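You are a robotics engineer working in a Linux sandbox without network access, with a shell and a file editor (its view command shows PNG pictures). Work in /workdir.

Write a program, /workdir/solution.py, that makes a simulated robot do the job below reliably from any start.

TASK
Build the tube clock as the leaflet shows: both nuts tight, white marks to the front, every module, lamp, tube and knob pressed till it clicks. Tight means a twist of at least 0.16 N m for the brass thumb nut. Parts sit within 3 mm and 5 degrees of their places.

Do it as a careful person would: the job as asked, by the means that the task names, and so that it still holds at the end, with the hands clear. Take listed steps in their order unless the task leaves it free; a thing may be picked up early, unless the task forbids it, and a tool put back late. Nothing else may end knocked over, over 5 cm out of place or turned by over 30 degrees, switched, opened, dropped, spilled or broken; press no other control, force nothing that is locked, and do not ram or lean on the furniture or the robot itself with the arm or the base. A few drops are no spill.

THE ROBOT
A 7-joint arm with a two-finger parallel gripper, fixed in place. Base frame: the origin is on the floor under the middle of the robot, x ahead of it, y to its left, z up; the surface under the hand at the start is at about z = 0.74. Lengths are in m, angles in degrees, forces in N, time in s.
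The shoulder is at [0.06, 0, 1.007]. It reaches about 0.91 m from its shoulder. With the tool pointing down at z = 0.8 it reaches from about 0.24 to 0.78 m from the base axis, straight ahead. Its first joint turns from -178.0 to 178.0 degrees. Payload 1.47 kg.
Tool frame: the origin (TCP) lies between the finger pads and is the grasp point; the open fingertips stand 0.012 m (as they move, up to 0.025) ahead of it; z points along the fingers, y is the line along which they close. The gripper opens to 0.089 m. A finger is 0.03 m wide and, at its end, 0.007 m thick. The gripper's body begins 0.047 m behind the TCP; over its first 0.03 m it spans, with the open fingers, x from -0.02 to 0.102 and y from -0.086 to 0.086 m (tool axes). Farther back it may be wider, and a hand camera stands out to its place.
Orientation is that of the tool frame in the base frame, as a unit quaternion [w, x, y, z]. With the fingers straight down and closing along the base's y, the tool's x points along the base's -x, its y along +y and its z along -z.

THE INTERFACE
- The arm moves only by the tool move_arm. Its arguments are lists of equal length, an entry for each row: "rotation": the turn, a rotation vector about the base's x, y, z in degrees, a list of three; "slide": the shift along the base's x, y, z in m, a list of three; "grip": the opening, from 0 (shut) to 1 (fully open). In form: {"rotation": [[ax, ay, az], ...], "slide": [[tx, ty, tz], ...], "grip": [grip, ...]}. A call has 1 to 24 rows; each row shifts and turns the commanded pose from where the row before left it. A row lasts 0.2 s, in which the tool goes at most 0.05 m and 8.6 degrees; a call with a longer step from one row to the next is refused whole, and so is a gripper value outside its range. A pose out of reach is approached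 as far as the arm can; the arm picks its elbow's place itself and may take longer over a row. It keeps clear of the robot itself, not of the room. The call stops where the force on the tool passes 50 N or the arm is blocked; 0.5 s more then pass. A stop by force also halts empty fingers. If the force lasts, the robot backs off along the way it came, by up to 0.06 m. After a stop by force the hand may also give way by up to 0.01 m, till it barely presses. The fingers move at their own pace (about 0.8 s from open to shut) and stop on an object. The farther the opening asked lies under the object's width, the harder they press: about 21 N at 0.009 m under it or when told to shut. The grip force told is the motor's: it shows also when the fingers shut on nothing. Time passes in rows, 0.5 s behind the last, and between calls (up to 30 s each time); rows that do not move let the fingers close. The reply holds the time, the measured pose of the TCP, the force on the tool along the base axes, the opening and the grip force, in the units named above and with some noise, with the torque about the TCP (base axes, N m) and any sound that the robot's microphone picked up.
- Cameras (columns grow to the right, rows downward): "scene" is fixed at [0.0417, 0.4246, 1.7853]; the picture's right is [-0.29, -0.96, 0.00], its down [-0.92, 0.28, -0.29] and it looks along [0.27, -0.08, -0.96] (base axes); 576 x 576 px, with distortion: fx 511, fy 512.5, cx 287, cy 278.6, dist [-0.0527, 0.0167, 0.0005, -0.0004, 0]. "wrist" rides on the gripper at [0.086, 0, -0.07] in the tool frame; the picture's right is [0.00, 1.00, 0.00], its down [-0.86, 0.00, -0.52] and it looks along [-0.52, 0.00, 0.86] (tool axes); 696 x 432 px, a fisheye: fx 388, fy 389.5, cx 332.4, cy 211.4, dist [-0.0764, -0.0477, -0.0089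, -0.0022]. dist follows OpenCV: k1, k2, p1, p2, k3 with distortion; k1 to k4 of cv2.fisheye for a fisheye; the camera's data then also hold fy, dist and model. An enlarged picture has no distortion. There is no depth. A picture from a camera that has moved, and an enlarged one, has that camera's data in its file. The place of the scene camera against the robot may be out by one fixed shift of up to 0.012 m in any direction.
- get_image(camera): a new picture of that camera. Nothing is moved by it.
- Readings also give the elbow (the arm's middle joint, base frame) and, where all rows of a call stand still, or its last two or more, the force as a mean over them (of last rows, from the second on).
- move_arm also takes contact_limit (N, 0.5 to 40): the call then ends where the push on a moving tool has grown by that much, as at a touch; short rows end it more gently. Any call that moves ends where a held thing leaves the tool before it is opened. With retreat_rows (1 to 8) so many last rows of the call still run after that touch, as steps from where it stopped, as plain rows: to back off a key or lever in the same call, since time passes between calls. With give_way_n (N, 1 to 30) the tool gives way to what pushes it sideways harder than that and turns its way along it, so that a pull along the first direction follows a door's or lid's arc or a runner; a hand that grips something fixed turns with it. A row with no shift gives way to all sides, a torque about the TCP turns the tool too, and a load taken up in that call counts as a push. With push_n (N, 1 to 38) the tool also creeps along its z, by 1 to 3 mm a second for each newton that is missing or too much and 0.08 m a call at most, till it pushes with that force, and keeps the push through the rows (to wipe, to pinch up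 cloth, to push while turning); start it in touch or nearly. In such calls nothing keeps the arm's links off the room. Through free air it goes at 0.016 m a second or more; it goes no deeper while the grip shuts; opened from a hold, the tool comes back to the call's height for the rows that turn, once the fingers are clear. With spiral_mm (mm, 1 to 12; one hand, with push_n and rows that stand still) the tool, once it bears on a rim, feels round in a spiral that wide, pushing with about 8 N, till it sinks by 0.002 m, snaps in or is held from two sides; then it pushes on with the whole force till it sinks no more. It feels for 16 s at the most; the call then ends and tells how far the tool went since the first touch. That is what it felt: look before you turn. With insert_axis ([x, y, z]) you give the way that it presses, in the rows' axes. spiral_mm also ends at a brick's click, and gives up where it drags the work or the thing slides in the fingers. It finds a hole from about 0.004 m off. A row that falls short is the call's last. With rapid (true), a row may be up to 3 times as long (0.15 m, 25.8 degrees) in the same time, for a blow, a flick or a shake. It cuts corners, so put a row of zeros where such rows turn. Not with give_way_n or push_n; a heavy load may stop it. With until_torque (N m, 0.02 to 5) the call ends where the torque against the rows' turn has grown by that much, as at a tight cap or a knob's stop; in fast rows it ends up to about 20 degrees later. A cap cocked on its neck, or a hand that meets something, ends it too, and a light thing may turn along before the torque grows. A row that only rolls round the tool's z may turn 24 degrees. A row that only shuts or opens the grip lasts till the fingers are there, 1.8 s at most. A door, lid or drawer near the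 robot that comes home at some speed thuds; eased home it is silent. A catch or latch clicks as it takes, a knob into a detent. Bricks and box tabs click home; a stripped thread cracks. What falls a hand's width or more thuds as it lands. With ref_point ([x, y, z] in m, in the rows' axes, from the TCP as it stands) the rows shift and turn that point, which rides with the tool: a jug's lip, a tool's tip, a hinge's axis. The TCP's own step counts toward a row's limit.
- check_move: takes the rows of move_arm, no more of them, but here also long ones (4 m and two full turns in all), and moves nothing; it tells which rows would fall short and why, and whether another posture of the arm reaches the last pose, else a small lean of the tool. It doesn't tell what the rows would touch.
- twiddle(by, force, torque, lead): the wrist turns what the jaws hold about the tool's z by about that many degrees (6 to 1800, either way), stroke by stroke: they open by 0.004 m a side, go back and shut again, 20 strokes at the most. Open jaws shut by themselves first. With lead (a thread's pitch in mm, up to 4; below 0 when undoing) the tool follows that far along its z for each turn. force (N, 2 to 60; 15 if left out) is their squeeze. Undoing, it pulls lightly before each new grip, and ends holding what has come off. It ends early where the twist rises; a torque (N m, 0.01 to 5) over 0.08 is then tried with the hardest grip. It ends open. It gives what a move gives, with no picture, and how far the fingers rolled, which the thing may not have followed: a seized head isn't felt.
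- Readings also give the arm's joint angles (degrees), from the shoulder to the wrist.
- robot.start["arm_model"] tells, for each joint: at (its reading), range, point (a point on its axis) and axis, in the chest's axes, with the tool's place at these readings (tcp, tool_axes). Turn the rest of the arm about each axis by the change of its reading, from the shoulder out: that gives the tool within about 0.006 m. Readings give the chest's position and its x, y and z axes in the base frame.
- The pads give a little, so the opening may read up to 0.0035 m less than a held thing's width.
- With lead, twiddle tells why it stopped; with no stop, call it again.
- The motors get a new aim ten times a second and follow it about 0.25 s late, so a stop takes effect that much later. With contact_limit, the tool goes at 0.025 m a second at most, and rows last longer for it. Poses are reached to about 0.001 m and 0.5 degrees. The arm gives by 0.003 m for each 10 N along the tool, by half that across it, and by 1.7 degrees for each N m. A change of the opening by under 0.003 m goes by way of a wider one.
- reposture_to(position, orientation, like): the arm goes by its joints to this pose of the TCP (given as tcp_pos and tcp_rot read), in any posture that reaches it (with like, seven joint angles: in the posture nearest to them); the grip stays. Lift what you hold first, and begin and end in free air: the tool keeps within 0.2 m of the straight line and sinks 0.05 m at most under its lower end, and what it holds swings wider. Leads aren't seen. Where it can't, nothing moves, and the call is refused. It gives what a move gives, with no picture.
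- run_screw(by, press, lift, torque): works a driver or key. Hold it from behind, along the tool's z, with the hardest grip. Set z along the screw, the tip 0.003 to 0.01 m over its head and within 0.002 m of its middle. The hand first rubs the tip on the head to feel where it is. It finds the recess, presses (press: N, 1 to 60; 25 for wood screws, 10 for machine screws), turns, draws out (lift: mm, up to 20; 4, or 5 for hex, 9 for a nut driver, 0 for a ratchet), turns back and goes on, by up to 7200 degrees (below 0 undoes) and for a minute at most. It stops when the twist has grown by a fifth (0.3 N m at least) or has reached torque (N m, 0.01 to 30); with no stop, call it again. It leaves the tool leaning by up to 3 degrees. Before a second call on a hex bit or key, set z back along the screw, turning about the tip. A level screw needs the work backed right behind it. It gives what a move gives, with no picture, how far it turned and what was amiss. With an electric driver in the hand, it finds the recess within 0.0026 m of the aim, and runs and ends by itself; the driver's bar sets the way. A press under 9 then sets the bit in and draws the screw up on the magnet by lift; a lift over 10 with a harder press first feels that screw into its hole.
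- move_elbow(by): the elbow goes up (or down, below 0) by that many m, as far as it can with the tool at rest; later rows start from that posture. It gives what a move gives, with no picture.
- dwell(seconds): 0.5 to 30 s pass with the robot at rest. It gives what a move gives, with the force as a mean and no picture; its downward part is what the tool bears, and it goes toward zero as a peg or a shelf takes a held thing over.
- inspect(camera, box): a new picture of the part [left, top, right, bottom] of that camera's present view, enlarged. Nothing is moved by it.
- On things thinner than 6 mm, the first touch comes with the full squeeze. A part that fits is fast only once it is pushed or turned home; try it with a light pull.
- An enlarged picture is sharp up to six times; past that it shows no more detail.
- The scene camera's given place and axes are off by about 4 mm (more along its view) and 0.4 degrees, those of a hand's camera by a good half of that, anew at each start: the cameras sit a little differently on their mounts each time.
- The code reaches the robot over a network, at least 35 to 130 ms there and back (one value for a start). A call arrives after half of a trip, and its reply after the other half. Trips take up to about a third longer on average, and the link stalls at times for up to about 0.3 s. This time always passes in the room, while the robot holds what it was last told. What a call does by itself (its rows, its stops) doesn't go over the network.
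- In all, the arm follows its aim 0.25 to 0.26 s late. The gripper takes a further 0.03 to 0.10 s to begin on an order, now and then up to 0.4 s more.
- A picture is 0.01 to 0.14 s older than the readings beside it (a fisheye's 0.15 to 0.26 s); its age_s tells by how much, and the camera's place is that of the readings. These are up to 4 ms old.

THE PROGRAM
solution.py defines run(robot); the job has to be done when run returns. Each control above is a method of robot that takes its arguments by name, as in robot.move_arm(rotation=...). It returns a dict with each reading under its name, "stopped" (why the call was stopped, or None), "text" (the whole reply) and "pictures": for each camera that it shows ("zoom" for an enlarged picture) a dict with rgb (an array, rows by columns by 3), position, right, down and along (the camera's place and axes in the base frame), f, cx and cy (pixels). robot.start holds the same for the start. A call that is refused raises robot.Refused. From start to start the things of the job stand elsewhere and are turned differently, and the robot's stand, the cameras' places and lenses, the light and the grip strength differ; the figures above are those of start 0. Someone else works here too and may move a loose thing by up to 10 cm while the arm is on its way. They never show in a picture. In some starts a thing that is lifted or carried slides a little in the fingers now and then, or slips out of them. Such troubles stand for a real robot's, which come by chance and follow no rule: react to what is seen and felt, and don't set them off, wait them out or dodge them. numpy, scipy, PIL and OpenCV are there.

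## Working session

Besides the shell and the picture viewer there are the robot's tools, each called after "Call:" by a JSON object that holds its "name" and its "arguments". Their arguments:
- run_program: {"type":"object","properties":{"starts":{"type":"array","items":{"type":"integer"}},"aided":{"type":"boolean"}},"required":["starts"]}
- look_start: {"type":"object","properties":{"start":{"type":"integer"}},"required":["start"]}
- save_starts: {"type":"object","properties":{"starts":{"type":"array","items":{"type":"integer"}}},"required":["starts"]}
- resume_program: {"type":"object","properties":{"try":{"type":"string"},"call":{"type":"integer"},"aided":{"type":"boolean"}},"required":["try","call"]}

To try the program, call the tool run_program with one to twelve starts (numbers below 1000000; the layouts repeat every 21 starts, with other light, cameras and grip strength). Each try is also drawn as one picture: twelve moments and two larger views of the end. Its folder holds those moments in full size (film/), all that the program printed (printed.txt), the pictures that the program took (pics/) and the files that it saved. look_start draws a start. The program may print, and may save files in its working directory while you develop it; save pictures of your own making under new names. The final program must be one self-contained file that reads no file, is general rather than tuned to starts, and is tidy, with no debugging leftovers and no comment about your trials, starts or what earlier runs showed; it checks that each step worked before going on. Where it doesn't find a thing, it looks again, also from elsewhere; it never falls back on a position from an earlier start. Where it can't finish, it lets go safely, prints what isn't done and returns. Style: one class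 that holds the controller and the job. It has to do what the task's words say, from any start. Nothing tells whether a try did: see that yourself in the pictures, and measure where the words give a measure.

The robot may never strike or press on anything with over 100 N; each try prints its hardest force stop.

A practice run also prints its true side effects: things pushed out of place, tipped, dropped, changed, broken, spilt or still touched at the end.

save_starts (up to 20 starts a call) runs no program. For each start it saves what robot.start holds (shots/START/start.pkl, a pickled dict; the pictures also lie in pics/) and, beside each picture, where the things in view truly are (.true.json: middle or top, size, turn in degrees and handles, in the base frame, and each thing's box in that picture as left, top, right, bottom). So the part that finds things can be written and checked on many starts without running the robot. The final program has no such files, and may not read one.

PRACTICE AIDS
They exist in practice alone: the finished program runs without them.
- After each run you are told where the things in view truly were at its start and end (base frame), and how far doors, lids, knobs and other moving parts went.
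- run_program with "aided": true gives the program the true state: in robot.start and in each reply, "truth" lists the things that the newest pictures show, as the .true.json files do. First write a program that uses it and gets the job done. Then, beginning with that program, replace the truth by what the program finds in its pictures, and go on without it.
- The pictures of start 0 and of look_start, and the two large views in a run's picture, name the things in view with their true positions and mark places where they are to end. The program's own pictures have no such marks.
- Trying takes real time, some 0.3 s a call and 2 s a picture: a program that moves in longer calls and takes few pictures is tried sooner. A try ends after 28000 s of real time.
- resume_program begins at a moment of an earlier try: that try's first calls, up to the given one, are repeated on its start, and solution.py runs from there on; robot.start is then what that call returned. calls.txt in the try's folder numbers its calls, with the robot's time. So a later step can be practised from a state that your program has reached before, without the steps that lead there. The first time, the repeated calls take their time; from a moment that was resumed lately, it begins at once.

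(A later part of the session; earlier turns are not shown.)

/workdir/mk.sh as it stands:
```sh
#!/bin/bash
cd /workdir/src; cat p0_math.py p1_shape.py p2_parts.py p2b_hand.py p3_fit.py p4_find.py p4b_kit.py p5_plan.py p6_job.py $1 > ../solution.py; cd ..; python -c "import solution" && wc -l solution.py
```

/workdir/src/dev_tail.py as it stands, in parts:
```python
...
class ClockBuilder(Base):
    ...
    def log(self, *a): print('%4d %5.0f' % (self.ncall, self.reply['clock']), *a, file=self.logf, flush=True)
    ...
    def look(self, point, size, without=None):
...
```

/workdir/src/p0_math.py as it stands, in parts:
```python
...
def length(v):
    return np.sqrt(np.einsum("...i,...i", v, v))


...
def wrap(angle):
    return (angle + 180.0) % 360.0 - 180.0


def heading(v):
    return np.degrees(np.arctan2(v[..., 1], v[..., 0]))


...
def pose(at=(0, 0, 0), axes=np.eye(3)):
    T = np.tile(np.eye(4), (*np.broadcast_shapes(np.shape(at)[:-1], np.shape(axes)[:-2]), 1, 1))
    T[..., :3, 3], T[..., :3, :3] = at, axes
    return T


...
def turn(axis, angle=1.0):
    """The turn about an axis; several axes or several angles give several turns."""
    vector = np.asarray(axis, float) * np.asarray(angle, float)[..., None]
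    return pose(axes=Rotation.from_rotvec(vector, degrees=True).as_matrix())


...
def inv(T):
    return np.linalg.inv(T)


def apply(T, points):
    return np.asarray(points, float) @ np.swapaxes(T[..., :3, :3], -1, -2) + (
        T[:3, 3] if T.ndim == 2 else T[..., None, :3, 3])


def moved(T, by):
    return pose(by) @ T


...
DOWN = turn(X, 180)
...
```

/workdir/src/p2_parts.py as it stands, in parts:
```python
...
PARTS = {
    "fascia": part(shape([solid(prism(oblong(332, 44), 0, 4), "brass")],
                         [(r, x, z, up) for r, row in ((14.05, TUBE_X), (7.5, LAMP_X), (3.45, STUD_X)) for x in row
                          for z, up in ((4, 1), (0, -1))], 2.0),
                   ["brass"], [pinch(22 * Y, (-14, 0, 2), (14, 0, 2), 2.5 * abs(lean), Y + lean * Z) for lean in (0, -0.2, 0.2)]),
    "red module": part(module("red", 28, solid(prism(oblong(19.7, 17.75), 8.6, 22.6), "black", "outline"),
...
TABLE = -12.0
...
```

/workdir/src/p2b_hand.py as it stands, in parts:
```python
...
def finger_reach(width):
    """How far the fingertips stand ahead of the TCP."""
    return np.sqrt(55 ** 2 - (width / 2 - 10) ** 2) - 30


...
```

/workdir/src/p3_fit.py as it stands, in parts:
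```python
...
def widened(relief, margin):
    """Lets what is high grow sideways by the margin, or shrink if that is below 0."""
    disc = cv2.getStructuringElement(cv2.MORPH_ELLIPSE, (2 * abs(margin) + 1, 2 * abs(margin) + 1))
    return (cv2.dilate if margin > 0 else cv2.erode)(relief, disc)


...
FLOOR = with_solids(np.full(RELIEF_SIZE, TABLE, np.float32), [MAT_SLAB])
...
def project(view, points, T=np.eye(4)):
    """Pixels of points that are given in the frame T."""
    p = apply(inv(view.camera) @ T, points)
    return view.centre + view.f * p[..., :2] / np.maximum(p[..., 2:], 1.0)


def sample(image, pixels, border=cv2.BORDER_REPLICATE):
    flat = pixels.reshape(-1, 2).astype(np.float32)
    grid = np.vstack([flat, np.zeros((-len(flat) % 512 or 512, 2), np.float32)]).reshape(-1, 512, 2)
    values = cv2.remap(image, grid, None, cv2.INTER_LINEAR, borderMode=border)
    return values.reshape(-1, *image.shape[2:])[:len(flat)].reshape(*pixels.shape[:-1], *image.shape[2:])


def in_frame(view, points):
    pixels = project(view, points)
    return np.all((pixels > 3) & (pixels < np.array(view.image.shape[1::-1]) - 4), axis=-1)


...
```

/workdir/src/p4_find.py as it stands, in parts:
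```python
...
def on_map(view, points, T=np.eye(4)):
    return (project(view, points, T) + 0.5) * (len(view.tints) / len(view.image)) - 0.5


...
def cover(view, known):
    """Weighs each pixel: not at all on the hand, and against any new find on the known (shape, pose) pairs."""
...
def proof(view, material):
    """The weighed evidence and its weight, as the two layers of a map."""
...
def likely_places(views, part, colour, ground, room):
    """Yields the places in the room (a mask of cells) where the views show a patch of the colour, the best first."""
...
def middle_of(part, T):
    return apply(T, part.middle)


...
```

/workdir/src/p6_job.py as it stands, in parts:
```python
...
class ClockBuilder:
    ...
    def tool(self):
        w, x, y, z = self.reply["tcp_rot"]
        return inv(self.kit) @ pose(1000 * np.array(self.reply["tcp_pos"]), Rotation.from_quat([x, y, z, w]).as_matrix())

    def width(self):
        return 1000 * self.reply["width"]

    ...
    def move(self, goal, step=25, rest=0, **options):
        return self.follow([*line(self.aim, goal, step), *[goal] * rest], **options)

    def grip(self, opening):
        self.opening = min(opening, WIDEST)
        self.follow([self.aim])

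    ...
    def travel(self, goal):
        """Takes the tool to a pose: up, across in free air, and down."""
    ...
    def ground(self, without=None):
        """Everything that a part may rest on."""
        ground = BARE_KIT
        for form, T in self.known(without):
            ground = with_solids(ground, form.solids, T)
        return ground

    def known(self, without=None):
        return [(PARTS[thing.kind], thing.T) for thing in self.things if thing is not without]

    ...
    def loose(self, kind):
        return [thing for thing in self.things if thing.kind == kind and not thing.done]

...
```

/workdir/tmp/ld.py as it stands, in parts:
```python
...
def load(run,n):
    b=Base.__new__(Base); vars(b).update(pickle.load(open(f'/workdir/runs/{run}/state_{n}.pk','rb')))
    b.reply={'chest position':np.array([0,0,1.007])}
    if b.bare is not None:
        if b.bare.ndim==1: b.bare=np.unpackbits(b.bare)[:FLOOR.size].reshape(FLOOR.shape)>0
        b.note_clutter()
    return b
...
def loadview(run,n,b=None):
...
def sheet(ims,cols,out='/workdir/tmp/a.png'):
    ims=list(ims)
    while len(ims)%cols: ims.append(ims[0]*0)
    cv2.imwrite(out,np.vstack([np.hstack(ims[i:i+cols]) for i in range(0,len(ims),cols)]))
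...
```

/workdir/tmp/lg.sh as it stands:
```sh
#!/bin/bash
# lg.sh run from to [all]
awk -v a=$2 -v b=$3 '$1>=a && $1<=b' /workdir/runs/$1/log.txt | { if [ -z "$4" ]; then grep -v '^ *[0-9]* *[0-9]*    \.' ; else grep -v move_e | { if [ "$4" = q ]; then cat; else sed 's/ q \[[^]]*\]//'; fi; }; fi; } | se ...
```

```bash
cd /workdir && cat > tmp/s1.py <<'EOF'
import re,glob,sys
kind=sys.argv[1]
for f in sorted(glob.glob('/workdir/runs/02[13]_*/log.txt')):
    L=open(f).read().split('\n')
    for i,l in enumerate(L):
        if 'PICKED '+kind in l:
            plan=[x for x in L[max(0,i-12):i] if 'PLAN' in x][-1]
            w0=re.search(r' w ([\d.]+)',L[i-1]).group(1)
            j=next((k for k in range(i,min(i+10,len(L))) if 'HOLD' in L[k]),None)
            if j is None: continue
            w1=re.search(r' w ([\d.]+)',L[j-2]).group(1)
            m=re.search(r'tip (\[.*?\]) lean (\S+) -> (\S+) cam (\S+) -> (\S+)',plan)
            tr=re.search(r'tilt (\S+) yaw (\S+)',L[j-1]); be=re.search(r'tilt (\S+) yaw (\S+)',L[j])
            pk=re.search(r'tilt (\S+) yaw (\S+)',l)
            prev=[x for x in L[max(0,i-12):i] if 'TRUE' in x][-1]; t0=re.search(r'tilt (\S+) yaw (\S+)',prev)
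            print(f.split('/')[3][:10],re.sub(' +',' ',m.group(1)),'lean',m.group(2),m.group(3),'cam',m.group(5),'w',w0,w1,'pick',pk.group(2),t0.group(2),'hold',be.group(2),tr.group(2),'tilt',tr.group(1),L[j].split()[-1])
EOF
python tmp/s1.py tube | head -60; sed -n 1,48p src/p2_parts.py; sed -n 80,97p src/p2_parts.py
```

```text
021_start0 [-1. 5.4 46.2] lean 23 68 cam 75 w 24.5 24.5 pick 180 -180 hold -25 -28 tilt 0 20.7
021_start0 [ 0. 0. 35.] lean 0 0 cam 90 w 25.1 25.1 pick 20 20 hold 0 0 tilt 0 21.2
021_start0 [ 0. 0. 35.] lean 0 0 cam 150 w 25.0 25.0 pick -70 -70 hold 0 0 tilt 0 21.2
021_start0 [ 0. 0. 35.] lean 0 0 cam 30 w 25.1 25.1 pick 0 0 hold 0 0 tilt 1 20.5
021_start0 [ 0. 0. 35.] lean 0 0 cam 150 w 25.1 25.1 pick -0 0 hold 0 0 tilt 0 20.6
021_start0 [ 0. 0. 35.] lean 0 0 cam 150 w 25.2 25.2 pick -29 -29 hold 0 0 tilt 1 20.2
021_start0 [-0.8 0.5 35.1] lean 8 8 cam 150 w 25.4 25.4 pick -49 -50 hold -0 -1 tilt 0 21.3
021_start1 [ 0. 0. 35.] lean 0 0 cam 90 w 25.2 25.2 pick 19 20 hold -0 0 tilt 0 27.8
021_start1 [ 0. 0. 35.] lean 0 0 cam 150 w 25.1 25.1 pick -70 -70 hold -0 0 tilt 1 28.0
021_start1 [ 0. 0. 35.] lean 0 0 cam 30 w 25.3 25.3 pick -1 0 hold 0 1 tilt 1 28.2
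021_start1 [ 0. 0. 35.] lean 0 0 cam 150 w 25.2 25.2 pick -0 0 hold -0 0 tilt 0 27.3
021_start1 [ 0. 0. 35.] lean 0 0 cam 150 w 25.1 25.1 pick 35 35 hold -0 0 tilt 0 28.1
021_start1 [-0.8 0.5 35.1] lean 8 8 cam 150 w 25.1 25.1 pick -50 -50 hold -0 0 tilt 1 27.9
021_start3 [ 0.1 -2.1 36.3] lean 34 60 cam 15 w 24.9 24.9 pick 154 154 hold -79 -78 tilt 0 27.9
021_start3 [ 4.8 -1.2 40. ] lean 47 45 cam -75 w 25.1 25.1 pick -6 -1 hold -61 -134 tilt 1 27.5
021_start3 [ 0. 0. 35.] lean 0 0 cam 150 w 25.1 25.1 pick -135 -134 hold 0 1 tilt 0 27.5
021_start3 [ 0. 0. 35.] lean 0 0 cam 150 w 25.3 25.3 pick -78 -78 hold -0 -1 tilt 0 27.7
021_start3 [ 0. 0. 35.] lean 0 0 cam 150 w 24.9 24.9 pick -0 0 hold -0 0 tilt 1 27.9
021_start3 [ 0. 0. 35.] lean 0 0 cam 30 w 25.1 25.1 pick -0 0 hold 0 0 tilt 0 27.5
021_start3 [ 0. 0. 35.] lean 0 0 cam 30 w 25.2 25.2 pick 35 35 hold 0 0 tilt 0 28.2
021_start3 [-0.8 0.5 35.1] lean 8 8 cam 150 w 25.1 25.1 pick -49 -50 hold 0 0 tilt 0 28.1
021_start4 [ 8.9 4.7 28.9] lean 20 45 cam -75 w 26.2 26.2 pick -39 -37 hold 77 80 tilt 1 28.2
021_start4 [ 0. 0. 35.] lean 0 0 cam 90 w 25.2 25.2 pick 20 20 hold 0 -0 tilt 0 27.9
021_start4 [ 0. 0. 35.] lean 0 0 cam 150 w 25.2 25.2 pick -70 -70 hold 0 -0 tilt 1 27.7
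021_start4 [ 0. 0. 35.] lean 0 0 cam 30 w 25.3 25.3 pick -1 -0 hold 0 1 tilt 1 27.5
021_start4 [ 0. 0. 35.] lean 0 0 cam 30 w 25.4 25.4 pick 79 80 hold -0 1 tilt 0 27.8
021_start4 [-2.1 1.2 32.8] lean 15 15 cam 150 w 25.1 25.1 pick 35 35 hold 0 -0 tilt 1 28.5
021_start4 [-5.7 1.5 33.4] lean 23 23 cam 165 w 24.4 24.4 pick -50 -50 hold -0 -0 tilt 0 27.9
021_start6 [ 5.1 6. 41.3] lean 4 60 cam 15 w 24.3 24.3 pick 17 18 hold -35 -31 tilt 1 28.0
023_start2 [ 0. 0. 35.] lean 0 0 cam 90 w 25.1 25.1 pick 20 20 hold -0 0 tilt 0 25.1
023_start2 [ 0. 0. 35.] lean 0 0 cam 150 w 25.4 25.4 pick -70 -70 hold -0 0 tilt 1 24.9
023_start2 [ 0. 0. 35.] lean 0 0 cam 30 w 25.1 25.1 pick 0 0 hold -0 0 tilt 0 25.0
023_start2 [ 0. 0. 35.] lean 0 0 cam 150 w 25.3 25.3 pick 0 0 hold -0 0 tilt 0 25.3
023_start2 [ 0. 0. 35.] lean 0 0 cam 150 w 25.1 25.1 pick 35 35 hold 0 1 tilt 0 24.9
023_start2 [-0.8 0.5 35.1] lean 7 8 cam 150 w 25.2 25.2 pick -50 -50 hold -0 0 tilt 0 27.9
023_start6 [ 5.1 6.1 41.3] lean 4 60 cam -15 w 24.6 24.6 pick 17 18 hold -65 -63 tilt 0 27.3
023_start6 [ 0. 0. 35.] lean 0 0 cam 120 w 25.5 24.7 pick -64 -63 hold 0 10 tilt 0 24.5
023_start6 [ 0. 0. 35.] lean 0 0 cam 90 w 25.0 24.6 pick -0 -0 hold 0 10 tilt 1 24.0
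023_start6 [ 0. 0. 35.] lean 0 0 cam 120 w 25.2 25.2 pick -71 -70 hold 0 1 tilt 1 25.4
023_start6 [ 0. 0. 35.] lean 0 0 cam 150 w 25.0 25.0 pick -49 -48 hold -0 -0 tilt 0 23.9
023_start6 [ 0. 0. 35.] lean 0 0 cam 30 w 25.1 25.1 pick 15 15 hold 0 1 tilt 1 25.2
023_start6 [ 0. 0. 35.] lean 0 0 cam 150 w 25.2 25.2 pick 0 -0 hold 0 -0 tilt 1 25.1
023_start6 [ 0. 0. 35.] lean 0 0 cam 150 w 25.2 25.2 pick 35 35 hold 0 1 tilt 0 27.8
023_start6 [ 0. 0. 35.] lean 0 0 cam 150 w 25.3 25.3 pick -50 -50 hold -0 -0 tilt 0 24.3


# ---------------------------------------------------------------------------
# The kit. Its frame has the origin on the mat under the middle of the socket
# row, x to the clock's right and y to its back. A part's frame has the origin
# at its foot and -y to its front.
# ---------------------------------------------------------------------------
def keyed(r, flat):
    """The outline of a tube's plug or socket: round at the back, flat at the front."""
    a, x = np.radians(np.arange(0, 181, 36)), r - flat * np.tan(np.radians(18))
    return np.vstack([r * np.c_[np.cos(a), np.sin(a)], [[-x, -flat], [x, -flat]]])


def bulb(r, low, shoulder, top):
    return lathe((r, low), *[(r * np.cos(a), shoulder + (top - shoulder) * np.sin(a))
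                             for a in np.radians([0, 20, 40, 60, 80])])


def mark(r, width, low, high):
    return solid(prism(oblong(width, 0.6, y=0.3 - r), low, high), "white")


def module(colour, plug, *solids):
    return shape([solid(prism(oblong(44, 28), 7, 8.6), colour),
                  solid(prism(oblong(plug, 6, taper=1.8), 0, 7), "black", "none"), *solids])


def rod(r, start, end, z):
    return apply(shift(z=z) @ turn(Y, 90), lathe((r, start), (r, end)))


def rests_of(form, middle):
    """The ways in which a shape can lie on a plane: poses with its middle over the origin."""
    hull, rests = ConvexHull(form.corners), []
    for corners, plane in zip(hull.points[hull.simplices], hull.equations):
        shares = np.linalg.solve((corners - middle).T, plane[:3])
        T = shift(z=-plane[:3] @ middle - plane[3]) @ swing(plane[:3], -Z) @ pose(-middle)
        if shares.min() > -1e-3 * shares.max() and all(angle_between(T[2, :3], R[2, :3]) > 5 for R in rests):
            rests.append(T)
    return np.array(rests)


def pinch(across, start, end, cost=0.0, closing=None):
    """A hold along a line from start to end, whose two sides lie 'across' away from it."""
    closing = unit(across if closing is None else closing)
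    return Record(across=across, ends=np.array([start, end], float), cost=cost, closing=closing, width=2 * across @ closing)


    "tube": part(shape([solid(lathe((12.95, 8.3), (12.95, 21.7))), solid(bulb(12.65, 21.7, 63.8, 75.1), "glass", "outline"),
                        solid(prism(keyed(7, 4.1), 0, 8.3), "black", "none"), mark(13.25, 4.1, 13.2, 20.8),
                        *[solid(lathe((10.55, z - 0.5), (10.55, z)), "mica", "top") for z in (26, 61)]]),
                 ["black", "glass"], [pinch(12.7 * Y, 22 * Z, 62 * Z), pinch(37.5 * Z, (-3, 0, 37.5), (3, 0, 37.5), 0.5)],
                 is_round=True, keyed=True, clicks=True),
    "lamp": part(shape([solid(lathe((6.25, 8), (6.25, 21.2))), solid(bulb(6.05, 21.2, 55.8, 62.2), "glass", "outline"),
                        solid(lathe((2.8, 0), (2.8, 8)), "black", "none"), mark(6.9, 3.1, 13, 20.5),
                        *[solid(lathe((2.5, z - 1.55), (2.5, z + 1.55)), "orange", "outline") for z in (35.4, 50.5)]]),
                 ["orange"], [pinch(6.15 * Y, 22 * Z, 55 * Z)], is_round=True, keyed=True, clicks=True),
    "nut": part(shape([solid(lathe((12, 6.5), (12, 16)), "brass"), solid(lathe((7, 0), (7, 6.5)), "brass")],
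                      [(3, 0, 16, 1), (3, 0, 0, -1)]),
                ["brass"], [pinch(12 * Y, 6.5 * Z, 16 * Z)], is_round=True),
    "knob": part(shape([solid(lathe((11.2, 0), (11.2, 15.5), (10, 17.3)), "cream")], [(7.5, 0, 17.3, 1), (3.2, 0, 0, -1)]),
                 ["cream"], [pinch(11.1 * Y, 0 * Z, 15.5 * Z)], is_round=True, clicks=True),
    "spacer": part(shape([solid(lathe((6.8, 0), (6.8, 14)), "brass")], [(3.9, 0, 14, 1), (3.9, 0, 0, -1)]),
                   ["brass"], [pinch(6.8 * Y, 0 * Z, 14 * Z)], is_round=True),
}
REVERSIBLE = ("spacer", "fascia")
```

```bash
cd /workdir && python tmp/s1.py lamp | head -30; cat src/p5_plan.py
```

```text
021_start0 [ 0. 0. 29.3] lean 0 0 cam 90 w 12.1 12.1 pick 1 0 hold 0 -1 tilt 1 21.4
021_start0 [ 0. 0. 29.3] lean 0 0 cam 120 w 11.7 11.7 pick 0 0 hold 0 0 tilt 0 20.5
021_start1 [ 0. 0. 29.3] lean 0 0 cam 90 w 12.2 12.2 pick -0 0 hold -0 0 tilt 0 28.0
021_start1 [ 0. 0. 29.3] lean 0 0 cam 120 w 11.9 11.9 pick 1 0 hold -0 -1 tilt 0 27.7
021_start3 [ 0. 0. 29.3] lean 0 0 cam 75 w 11.9 11.9 pick -0 0 hold 0 0 tilt 0 28.1
021_start3 [ 0. 0. 29.3] lean 0 0 cam 105 w 12.1 12.1 pick 1 0 hold -0 -1 tilt 0 27.8
021_start4 [ 0. 0. 29.3] lean 0 0 cam 90 w 11.9 11.9 pick -3 -0 hold -0 2 tilt 1 28.1
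021_start4 [-0.6 1.1 29.1] lean 8 8 cam 120 w 11.9 11.9 pick -1 -0 hold 0 1 tilt 0 28.0
023_start2 [ 0. 0. 29.3] lean 0 0 cam 90 w 12.0 12.0 pick -0 0 hold 0 0 tilt 0 25.5
023_start2 [ 0. 0. 29.3] lean 0 0 cam 120 w 11.7 11.7 pick -2 0 hold -0 1 tilt 0 28.3
023_start6 [ 0. 0. 29.3] lean 0 0 cam 90 w 12.1 12.1 pick -1 -0 hold -0 1 tilt 0 25.4
023_start6 [ 0. 0. 29.3] lean 0 0 cam 120 w 11.8 11.8 pick -1 -0 hold -0 1 tilt 0 25.7


# ---------------------------------------------------------------------------
# Reach and grasps.
# ---------------------------------------------------------------------------
def posture(tools, shoulder):
    """For tool poses (z up), with the elbow high: the end joints' angles, how stretched the arm is, and if it is at ease."""
    def corner(a, b, across):
        return np.degrees(np.arccos(np.clip((a ** 2 + b ** 2 - across ** 2) / (2 * a * b), -1, 1)))

    def around(axis, a, b):
        return np.degrees(np.arctan2(np.sum(np.cross(a, b) * axis, axis=-1), np.sum(a * b, axis=-1)))

    upper_arm, forearm, bend, offset, hand = 297.7, 351.1, 12.75, 76.0, 246.8
    ahead = tools[..., :3, 2]
    flange = tools[..., :3, 3] - hand * ahead - shoulder
    outward = unit(flange * (1, 1, 0))
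    for _ in range(5):
        wrist = flange - offset * outward
        span, radial = length(wrist), unit(wrist * (1, 1, 0))
        slope = np.radians(angle_between(wrist, Z) + corner(span, forearm, upper_arm) + bend)[..., None]
        along = radial * np.sin(slope) + Z * np.cos(slope)
        outward = unit(along - ahead * np.sum(along * ahead, axis=-1, keepdims=True))
    roll, pitch = around(along, np.cross(Z, radial), np.cross(along, ahead)), angle_between(along, ahead)
    last = around(ahead, outward, tools[..., :3, 0])
    at_ease = ((span > 230) & (span < 640) & (length(wrist[..., :2]) > 150) & (np.abs(roll) < 115)
               & (pitch > 14) & (pitch < 140) & (np.abs(last) < 160))
    return Record(first=heading(wrist), last=last, stretch=np.maximum(span - 625, 0), at_ease=at_ease)


def lean_of(tools):
    return angle_between(tools[..., :3, 2], -Z)


@functools.cache
def grasps_of(kind, index):
    """The tool poses, in a part's frame, that hold it by one of its pinches, and how poor each hold is."""
    part = PARTS[kind]
    grip = part.grips[index]
    reach, span = finger_reach(grip.width), length(grip.ends[1] - grip.ends[0])
    endwise = abs(grip.closing[2]) > 0.9
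    side = unit(np.cross(grip.closing, -X if endwise else -Z))
    facing = pose(axes=np.array([side, grip.closing, np.cross(side, grip.closing)]).T)
    facings = facing @ turn(Y, np.arange(-180, 180, 7.5))
    anchors = np.linspace(*grip.ends, 5) if span > 8 else grip.ends.mean(0, keepdims=True)
    pads = [(-across, 0, depth - reach) for across in (0, -6, 6, -12, 12) for depth in (1, 2.2, 3.5, 5, 7, 9.5)]
    grasps = (pose(anchors)[:, None, None] @ facings[:, None] @ pose(pads)).reshape(-1, 4, 4)
    lines = apply(inv(grasps), dots(*grip.ends, span / 20)[None] + np.array([grip.across, -grip.across])[:, None, None])
    x, depth = lines[..., 0], reach - lines[..., 2]
    touch = np.clip(np.min([15.5 - np.abs(x), depth, 39 - depth], axis=0) / 3.5, 0, 1)
    hold = np.minimum(touch.mean(2).min(0) * span / min(span, 24), 1)
    off_centre = np.abs(np.sum(x * touch, axis=(0, 2))) / (touch.sum(axis=(0, 2)) + 1e-6)
    cost = 3 * (1 - hold) + 0.04 * off_centre + 0.004 * depth.max(axis=(0, 2)) + grip.cost
    keep, jaws = hold > 0.22, fingers(round(grip.width) + 7, round(grip.width) + 14)
    points = np.vstack([part.probes[:, :3], part.rims[:, :3]])
    for some in np.array_split(np.flatnonzero(keep), 30):
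        local = apply(inv(grasps[some]), points)
        keep[some] = ~np.any([inside(body, local, margin).any(1)
                              for form, margin in ((PALM, 4), (jaws, 2.5)) for body in form.solids], axis=0)
    spins = turn(Z, np.arange(0, 360, 15))[:, None] if part.is_round and not endwise else None
    grasps = grasps[keep] @ turn(Z, [0, 180])[:, None] if spins is None else spins @ grasps[keep]
    return grasps.reshape(-1, 4, 4), np.tile(cost[keep], len(grasps))


def strain_of(tools, shoulder, most_lean):
    """How awkward tool poses are for taking or leaving a part; infinite where they won't do."""
    lean, strain = lean_of(tools), np.full(tools.shape[:-2], np.inf)
    fair = (lean <= most_lean) & (np.abs(tools[..., 2, 1]) < 0.3)
    low, high = posture(tools[fair], shoulder), posture(moved(tools[fair], 45 * Z), shoulder)
    strain[fair] = np.where(low.at_ease & high.at_ease, lean[fair] / 40 + (lean[fair] / 50) ** 2
                            + 2 * np.abs(tools[fair][:, 2, 1]) + 0.25 * (low.last / 150) ** 2 + high.stretch / 12, np.inf)
    return strain


def way_out(tool):
    """The direction nearest to upward in which the open fingers slide off a part."""
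    return unit(Z - tool[..., :3, 1] * tool[..., 2:3, 1])


def crowding_of(tools, relief, width, gap):
    """How close the hand comes to the relief, opening from a width by a gap on each side; infinite if it touches."""
    points = hand_points(round(width), min(round(width + 2 * gap), WIDEST))
    room = headroom(relief, points[points[:, 2] > finger_reach(width + 2 * gap) - 3], tools)
    for rise in (0, 25):
        free = room > 0.8
        room[free] = np.minimum(room[free], headroom(relief, points, moved(tools[free], rise * way_out(tools[free]))))
    return np.where(room > 0.8, 0.4 * np.maximum(3 - room, 0), np.inf)


def cheapest(costs, best, count):
    """Yields batches of flat indices by rising cost, as long as they may beat the best so far."""
    order = np.argsort(costs, axis=None)[:np.isfinite(costs).sum()]
    for start in range(0, len(order), count):
        if costs.flat[order[start]] < best.cost - 0.05:
            yield order[start:start + count]


def best_move(kind, T, targets, costs, relief, shoulder, most_lean):
    """The best grasp for taking a part from the pose T to any of the targets, or None."""
    best = Record(cost=np.inf)
    for index, grip in enumerate(PARTS[kind].grips):
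        grasps, own = grasps_of(kind, index)
        own = own + strain_of(T @ grasps, shoulder, 56)
        if most_lean < 5:
            own[length(grasps[:, :2, 3]) > 0.5] = np.inf
        for gap, extra in ((6.5, 0), (3.5, 0.5)):
            for chosen in cheapest(own + extra + costs.min(), best, 400):
                taking = own[chosen] + extra + crowding_of(T @ grasps[chosen], relief, grip.width, gap)
                lean = angle_between(-targets[:, None, 2, :3], grasps[chosen, :3, 2])
                both = np.where(lean <= most_lean, taking + costs[:, None], np.inf)
                for pairs in itertools.islice(cheapest(both + lean / 40 + (lean / 50) ** 2, best, 500), 12):
                    t, g = np.unravel_index(pairs, both.shape)
                    tools = targets[t] @ grasps[chosen[g]]
                    cost = both[t, g] + strain_of(tools, shoulder, most_lean)
                    cost[cost < best.cost] += crowding_of(tools[cost < best.cost], relief, grip.width, gap)
                    k = np.argmin(cost)
                    if cost[k] < best.cost:
                        vars(best).update(cost=cost[k], grip=grip, gap=gap, grasp=grasps[chosen[g[k]]], target=targets[t[k]])
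    return best if np.isfinite(best.cost) else None


def free_spots(relief, shoulder, radius):
    """A few places on the mat with that much room around them, in easy reach; the roomiest first."""
    room = cv2.distanceTransform(np.uint8(relief == 0), cv2.DIST_L2, 5)
    open_air = cv2.distanceTransform(np.uint8(relief < 30), cv2.DIST_L2, 5)
    merit = np.minimum(room, radius + 25) + np.minimum(open_air, 100) / 3 - np.abs(length(CELLS - shoulder[:2]) - 470) / 12
    merit[room < min(radius + 4, 0.9 * room.max())] = -np.inf
    spots = []
    while len(spots) < 3 and np.isfinite(merit.max()):
        spots.append(np.r_[CELLS[np.unravel_index(np.argmax(merit), merit.shape)], 0.0])
        merit[length(CELLS - spots[-1][:2]) < 90] = -np.inf
    return spots


def viewpoint(point, distance, side, tilt, relief, shoulder):
    """The tool pose nearest to the wished one that is in reach and in free air, and from which the point shows."""
    turned, tilted, farther, rolled = np.array(list(itertools.product(
        (0, 15, -15, 30, -30, 50, -50, 75, -75, 110, -110, 150, -150), (0, -8, 8, -18, 18), (1, 1.25, 1.6), (0, 30, -30, 65, -65)))).T
    cameras = pose(point) @ turn(Z, side + turned) @ turn(Y, tilt + tilted) @ pose(np.outer(distance * farther, Z))
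    tools = cameras @ turn(Z, rolled - 90) @ DOWN @ turn(X, -5) @ inv(MOUNT)
    rays = point + unit(cameras[:, None, :3, 3] - point) * np.arange(20, 180, 4)[:, None]
    cost = (np.abs(turned) / 20 + np.abs(tilted) / 8 + 5 * farther + np.abs(rolled) / 40
            + 4 * np.any(rays[..., 2] < height_under(relief, rays), axis=1))
    arm, room = posture(tools, shoulder), widened(relief, 12)
    for k in np.argsort(cost + arm.stretch / 8):
        if arm.at_ease[k] and headroom(room, hand_points(round(WIDEST), round(WIDEST)), tools[k]) > 22:
            return tools[k]
    return None


def line(start, goal, step, roll=0.0):
    """Poses from just after the start to the goal, a row apart. The tool rolls by about the given angle."""
    lean, way = swing(start[:3, 2], goal[:3, 2]), (goal - start)[:3, 3]
    roll += wrap(turn_of(inv(lean @ start) @ goal)[2] - roll)
    shares = np.linspace(0, 1, int(max(length(way) / step, (length(turn_of(lean)) + abs(roll)) / 8.2)) + 2)[1:]
    return pose(start[:3, 3] + np.outer(shares, way), (turn(turn_of(lean), shares) @ start @ turn(Z, roll * shares))[:, :3, :3])


def route(start, goal, last_joint, shoulder):
    """Poses from the start to the goal along which the arm stays at ease and its last joint within range."""
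    def leg(a, b, last):
        here, there = posture(a, shoulder), posture(b, shoulder)
        return line(a, b, 45, there.last - (last + wrap(here.last - last)) - wrap(there.first - here.first))

    path = leg(start, goal, last_joint)
    if not posture(path, shoulder).at_ease[2:-2].all():
        middle = (start + goal)[:3, 3] / 2 - shoulder
        middle[:2] *= np.clip(length(middle[:2]), 380, 580) / length(middle[:2])
        last = np.clip((last_joint + posture(goal, shoulder).last) / 2, -140, 140)
        via = pose(shoulder + middle) @ turn(Z, heading(middle) - last) @ DOWN
        path = [*leg(start, via, last_joint), *leg(via, goal, last)]
    return np.array([start, *path])
```

```bash
cd /workdir && grep -n "look.*TRUE colon" runs/023_start2/log.txt | head -6 | cut -c1-150; cat > tmp/c3.py <<'EOF'
from ld import *
ims=[]
for run,kind in (('023_start2','colon'),('021_start1','colon'),('023_start2','digit')):
    ns=[int(l.split()[0]) for l in open(f'/workdir/runs/{run}/log.txt') if 'TRUE '+kind in l][:3]
    for n in ns:
        v=loadview(run,n); im=(255*(v.rgb[::-1,::-1,::-1]/255.)**0.6).astype('u1')
        ims.append(cv2.resize(im[100:600,150:550],(520,650),interpolation=cv2.INTER_CUBIC))
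sheet(ims[:6],3)
EOF
cd tmp; python c3.py
```

```text
407: 323   680   look [374.9 -56.7  35. ] 92 TRUE colon lamp [374.6 -57.   35.3] tilt 0 yaw 0
412: 326   691   look [374.9 -57.   35.1] 92 TRUE colon lamp [374.6 -57.   35.3] tilt 0 yaw 0
420: 333   702   look [-46.5  -0.8  83.5] 102 TRUE colon lamp [-46.9  -0.5  83.3] tilt 0 yaw 0
431: 341   716   look [-375.   -57.    34.1] 92 TRUE colon lamp [-375.   -57.1   35.3] tilt 0 yaw 0
437: 345   726   look [-375.4  -57.2   35.1] 92 TRUE colon lamp [-375.   -57.1   35.3] tilt 0 yaw 0
445: 352   737   look [50.5 -0.7 80.6] 102 TRUE colon lamp [50.7 -0.4 80.3] tilt 0 yaw 1
```

View /workdir/tmp/a.png

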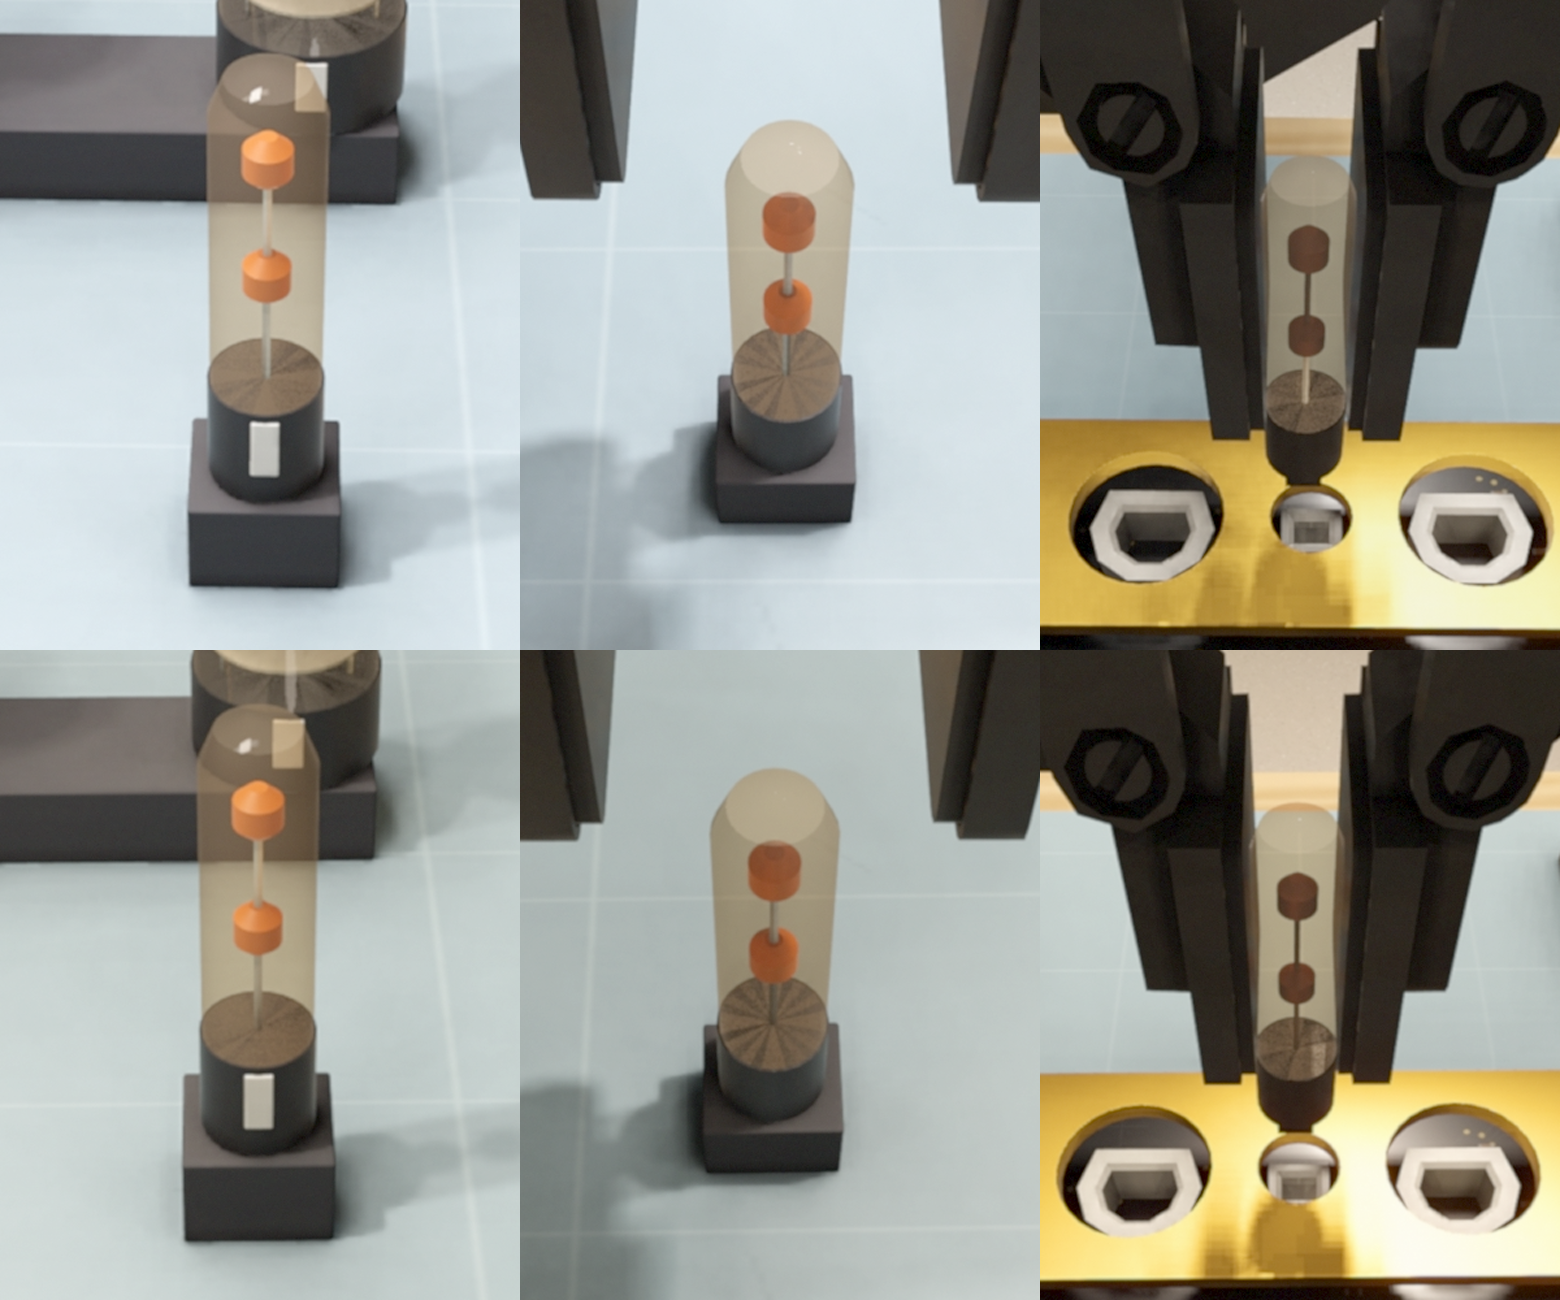

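```bash
cd /workdir && cat > src/dev_exp.py <<'EOF'
Logged = ClockBuilder
class ClockBuilder(Logged):
    def build(self):
        for kind, z in (('lamp', 29.3), ('tube', 35)):
            thing = max(self.loose(kind), key=lambda t: t.T[0, 3] * (1 if kind == 'lamp' else -1) - 1000 * (t.T[0, 3] < 0))
            w = PARTS[kind].grips[0].width
            at = lambda a: pose(thing.T[:3, 3] + (z + finger_reach(w)) * Z) @ turn(Z, a + heading(thing.T[:3, 0])) @ DOWN @ turn(Z, 180 * (DOWN[0, 0] < 0))
            self.opening = w + 10
            self.travel(moved(at(60), 50 * Z)); self.move(at(60), 5, contact_limit=4)
            for a in np.arange(60, 151 if kind == 'lamp' else 106, 5):
                self.move(at(a), rest=1); ws = []
                for k in range(2):
                    self.grip(0); ws.append(round(self.width(), 1)); self.grip(w + 10)
                if a % 15 == 0:
                    self.look(thing.T[:3, 3] + 15 * Z, 80)
                    tr = min(self.truth, key=lambda t: length(apply(inv(self.kit), 1000 * np.array(t['centre'])) - middle_of(PARTS[kind], thing.T)))
                    ws.append(wrap(tr['yaw'] - heading(self.kit[:3, 0])))
                self.log('X', kind, a, 'tool %.1f' % heading(self.tool()[:3, 0]), ws)
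            self.move(moved(self.aim, 60 * Z), 10)
EOF
cp runs/023_start2/state_49.pk tmp/resume1.pk; ./mk.sh "dev_tail.py dev_exp.py"; grep -n "^DOWN" src/*.py; sed -n 47,51p runs/023_start2/calls.txt
```

```text
1813 solution.py
src/p0_math.py:86:DOWN = turn(X, 180)
47 88.5 s inspect
48 91.0 s move_arm
49 91.1 s inspect
50 123.7 s move_arm
51 123.8 s inspect
```

Call:
{"name": "resume_program", "arguments": {"try": "023_start2", "call": 49, "aided": true}}

```text
start 2: the program ran to its end; ended at 270 s after 163 calls; force stops 0; side effects: none; picture: runs/024_start2/film.png
truly, at the start (base frame, m): brass spacer middle [0.324, 0.584, 0.759], turned 1.0 degrees; brass spacer middle [0.161, 0.618, 0.759], turned -174.0 degrees; gold fascia middle [0.135, 0.302, 0.752], turned 136.0 degrees; brass thumb nut middle [0.334, 0.163, 0.76], turned -155.0 degrees; brass thumb nut middle [0.38, 0.137, 0.76], turned 20.0 degrees; digit tube middle [0.088, 0.612, 0.793], turned -45.0 degrees; digit tube middle [0.042, 0.658, 0.793], turned -10.0 degrees; digit tube middle [-0.004, 0.704, 0.793], turned -95.0 degrees; digit tube middle [0.442, 0.258, 0.793], turned -25.0 degrees; digit tube middle [0.488, 0.212, 0.793], turned -115.0 degrees; digit tube middle [0.534, 0.166, 0.793], turned -45.0 degrees; colon lamp middle [-0.053, 0.647, 0.787], turned -45.0 degrees; colon lamp middle [0.477, 0.117, 0.787], turned -45.0 degrees; red power module middle [0.148, 0.679, 0.768], turned -45.0 degrees; blue timer module middle [0.085, 0.742, 0.766], turned 45.0 degrees; yellow receiver module middle [0.509, 0.318, 0.767], turned -45.0 degrees
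truly, at the end (base frame, m): brass spacer middle [0.324, 0.584, 0.759], turned 1.0 degrees; brass spacer middle [0.161, 0.618, 0.759], turned -174.0 degrees; gold fascia middle [0.135, 0.302, 0.752], turned 136.0 degrees; brass thumb nut middle [0.334, 0.163, 0.76], turned -155.0 degrees; brass thumb nut middle [0.38, 0.137, 0.76], turned 20.0 degrees; digit tube middle [0.088, 0.612, 0.793], turned -45.0 degrees; digit tube middle [0.042, 0.658, 0.793], turned -10.0 degrees; digit tube middle [-0.004, 0.704, 0.793], turned -95.0 degrees; digit tube middle [0.442, 0.259, 0.793], turned -25.0 degrees; digit tube middle [0.488, 0.212, 0.793], turned -115.0 degrees; digit tube middle [0.534, 0.166, 0.793], turned -45.0 degrees; colon lamp middle [-0.053, 0.647, 0.787], turned -45.0 degrees; colon lamp middle [0.476, 0.117, 0.787], turned -45.0 degrees; red power module middle [0.148, 0.679, 0.768], turned -45.0 degrees; blue timer module middle [0.085, 0.742, 0.766], turned 45.0 degrees; yellow receiver module middle [0.509, 0.318, 0.767], turned -45.0 degrees
Not done: red module, blue module, yellow module, spacer, fascia, nut, lamp, tube, knob.
```

```bash
cd /workdir; grep ' X ' runs/024_start2/log.txt | cut -c1-150 | head -50
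```

```text
  57   105 X lamp 60 tool 60.6 [11.9, 11.8, np.float64(0.008192584125254143)]
  62   111 X lamp 65 tool 65.6 [12.0, 12.1]
  67   117 X lamp 70 tool 70.6 [11.9, 12.4]
  73   122 X lamp 75 tool 75.5 [12.1, 11.9, np.float64(-0.9918074158747459)]
  78   128 X lamp 80 tool 80.9 [11.9, 12.1]
  83   133 X lamp 85 tool 85.5 [11.8, 11.9]
  89   138 X lamp 90 tool 90.9 [11.9, 12.1, np.float64(1.0081925841252541)]
  94   144 X lamp 95 tool 95.6 [11.7, 11.6]
  99   149 X lamp 100 tool 100.7 [11.9, 11.9]
 105   154 X lamp 105 tool 105.6 [11.9, 11.9, np.float64(0.008192584125254143)]
 110   160 X lamp 110 tool 110.5 [11.9, 12.2]
 115   165 X lamp 115 tool 115.5 [12.2, 12.1]
 121   171 X lamp 120 tool 120.9 [12.0, 11.8, np.float64(1.0081925841252541)]
 126   176 X lamp 125 tool 125.7 [11.6, 12.2]
 131   182 X lamp 130 tool 130.5 [12.2, 12.1]
 137   188 X lamp 135 tool 136.0 [11.9, 12.0, np.float64(1.0081925841252541)]
 142   193 X lamp 140 tool 140.3 [12.1, 11.9]
 147   199 X lamp 145 tool 145.9 [12.0, 11.8]
 153   204 X lamp 150 tool 150.9 [12.0, 12.0, np.float64(0.008192584125254143)]
 162   218 X tube 60 tool 79.7 [25.2, 25.3, np.float64(20.008192584125254)]
 167   223 X tube 65 tool 84.5 [25.3, 25.2]
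 172   229 X tube 70 tool 89.9 [24.7, 24.5]
 178   234 X tube 75 tool 94.8 [24.3, 24.3, np.float64(20.008192584125254)]
 183   240 X tube 80 tool 99.7 [24.8, 24.8]
 188   246 X tube 85 tool 104.5 [25.4, 25.2]
 194   251 X tube 90 tool 109.8 [25.0, 25.3, np.float64(20.008192584125254)]
 199   257 X tube 95 tool 114.6 [25.3, 25.3]
 204   262 X tube 100 tool 119.5 [24.8, 24.7]
 210   267 X tube 105 tool 124.8 [24.3, 24.5, np.float64(20.008192584125254)]
```

```bash
cd /workdir && tmp/lg.sh 023_start6 40 76 | grep -v ' look ' | cut -c1-150 | tail -n 16; echo; tmp/lg.sh 023_start6 201 302 | grep -v ' look \| ADD [tlnkf]' | cut -c1-150 | head -40
```

```text
 49 92 ADD lamp [-375. -57.1 35. ] tilt 0 yaw 2 sup 0.74 mark 0.84
 49 92 ADD lamp [374.9 -56.9 34.3] tilt 0 yaw -2 sup 0.75 mark 0.73
 49 92 ADD tube [253.6 72.4 23.8] tilt 64 yaw 18 sup 0.50 mark 0.69
 49 92 ADD nut [ 309.7 -107.1 8. ] tilt 0 yaw -57 sup 0.73 mark 0.00
 49 92 ADD nut [ 243.7 -126.3 7.6] tilt 2 yaw 8 sup 0.67 mark 0.00
 49 92 ADD knob [324.9 107.8 8.7] tilt 0 yaw -29 sup 0.54 mark 0.00
 49 92 ADD knob [364.9 105.9 8.7] tilt 0 yaw 146 sup 0.52 mark 0.00
 49 92 ADD spacer [-218.2 -132.1 7. ] tilt 0 yaw -103 sup 0.76 mark 0.00
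 49 92 EXAMINE spacer [ 487.2 -193.4 -6. ] tilt 81 yaw 176
 55 139 NOT SEEN spacer [ 487.2 -193.4 -6. ] tilt 81 yaw 176 sup 0.27 mark 0.00 views 0
 55 139 EXAMINE spacer [ 497.6 -193.2 -5.2] tilt 81 yaw 159
 66 170 NOT SEEN spacer [ 506.9 -198.7 -6.7] tilt 59 yaw -72 sup 0.45 mark 0.00 views 0
 66 170 EXAMINE spacer [ 437.2 -193.1 -4.6] tilt 81 yaw -9
 75 196 NOT SEEN spacer [ 437.2 -193.1 -4.6] tilt 81 yaw -9 sup 0.26 mark 0.00 views 0
 75 196 ATTEMPT tube None real 265
 75 196 EXAMINE tube [253.6 72.4 23.8] tilt 64 yaw 18

 201 470 EXAMINE spacer [ 468.1 -193.4 -6.1] tilt 81 yaw 159
 206 513 NOT SEEN spacer [ 468.1 -193.4 -6.1] tilt 81 yaw 159 sup 0.26 mark 0.00 views 0
 206 513 EXAMINE spacer [ 506.3 -193.2 -5.4] tilt 81 yaw 172
 213 536 NOT SEEN spacer [ 506.3 -193.2 -5.4] tilt 81 yaw 172 sup 0.26 mark 0.00 views 0
 246 595 EXAMINE nut [364.5 106.4 10.4] tilt 53 yaw -176
 254 651 NOT SEEN nut [364.5 106.4 10.4] tilt 53 yaw -176 sup 0.29 mark 0.00 views 0
 254 651 EXAMINE nut [324.2 106.7 8.2] tilt 6 yaw 66
 262 677 NOT SEEN nut [324.2 106.7 8.2] tilt 6 yaw 66 sup 0.26 mark 0.00 views 0
 299 760 ADD spacer [-274.3 -180. -5. ] tilt 0 yaw -133 sup 0.67 mark 0.00
 299 760 ATTEMPT spacer [152. 0. 24.] real 1006
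 299 760 EXAMINE spacer [-274.3 -180. -5. ] tilt 0 yaw -133
 301 792 SEEN spacer [-274.6 -180.2 -5. ] tilt 0 yaw -133 sup 0.86 mark 0.00 views 1
 301 792 PLAN 0.3s cost 1.43 w 14 gap 6.5 tip [3. 5.2 3.5] lean 0 -> 0 cam 107 -> 105 to spacer [152. 0. 31.] tilt 0 yaw -135
```

```bash
cd /workdir && cat > tmp/c4.py <<'EOF'
from ld import *
run='023_start6'; b=load(run,75)
ns=[n for n in sorted(int(p.split('_')[-1][:-3]) for p in glob.glob(f'/workdir/runs/{run}/view_*.pk')) if 13<n<=49]
V=[loadview(run,n) for n in ns]
for v in V: cover(v,b.known())
part=PARTS['spacer']; room=(widened(widened(np.uint8(b.bare), 45), -49) > 0) | (widened(FLOOR, 24) > TABLE)
for p in itertools.islice(likely_places(V,part,'brass',b.ground(),room),12): print(p.at)
P=np.array([-274.3,-180,-5.]); ims=[]
for v in V:
    u=project(v,P); 
    if in_frame(v,P):
        print(v.name,u,sample(v.tints,on_map(v,P[None])), sample(v.tints,on_map(v,P[None]+(25,0,-7))))
        c=u.astype(int); im=np.pad(v.rgb,((100,100),(100,100),(0,0)))[c[1]:c[1]+200,c[0]:c[0]+200][::-1,::-1,::-1]
        ev=cv2.resize(proof(v,'brass')[...,0],(696,696),interpolation=cv2.INTER_NEAREST); ev=np.pad(ev,100)[c[1]:c[1]+200,c[0]:c[0]+200][::-1,::-1]
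        ims+=[cv2.resize(im,(400,400)),cv2.resize(cv2.applyColorMap(np.uint8(np.clip(ev*127+127,0,255)),cv2.COLORMAP_JET),(400,400))]
v=V[0]; ims+=[cv2.resize(v.rgb[::-1,::-1,::-1],(400,400)),cv2.resize(V[-1].rgb[::-1,::-1,::-1],(400,400))]
sheet(ims,4)
EOF
cd tmp; python c4.py
```

```text
[ 505. -191.   -5.]
[ 487. -191.   -5.]
[ 376. -182.   -5.]
[ 475. -176.   -5.]
[ 448. -155.   -5.]
[ 466. -194.   -5.]
[ 430. -194.   -5.]
[ 448. -194.   -5.]
[ 406. -194.   -5.]
[ 358. -185.   -5.]
[ 457. -176.   -5.]
[-275. -185.   -5.]
15 [211.2  67.9] [[ 1.7 -0.2 -2.4]] [[ 2.3 -0.2  0.9]]
22 [684.9 183. ] [[ 2.4  1.1 -0.8]] [[1.8 0.1 0.5]]
42 [615.2 486.9] [[ 4.1  1.3 -0.5]] [[ 2.1 -0.1  0.8]]
49 [567.  120.1] [[ 1.8 -0.3 -2.9]] [[ 1.9 -0.   0.7]]
```

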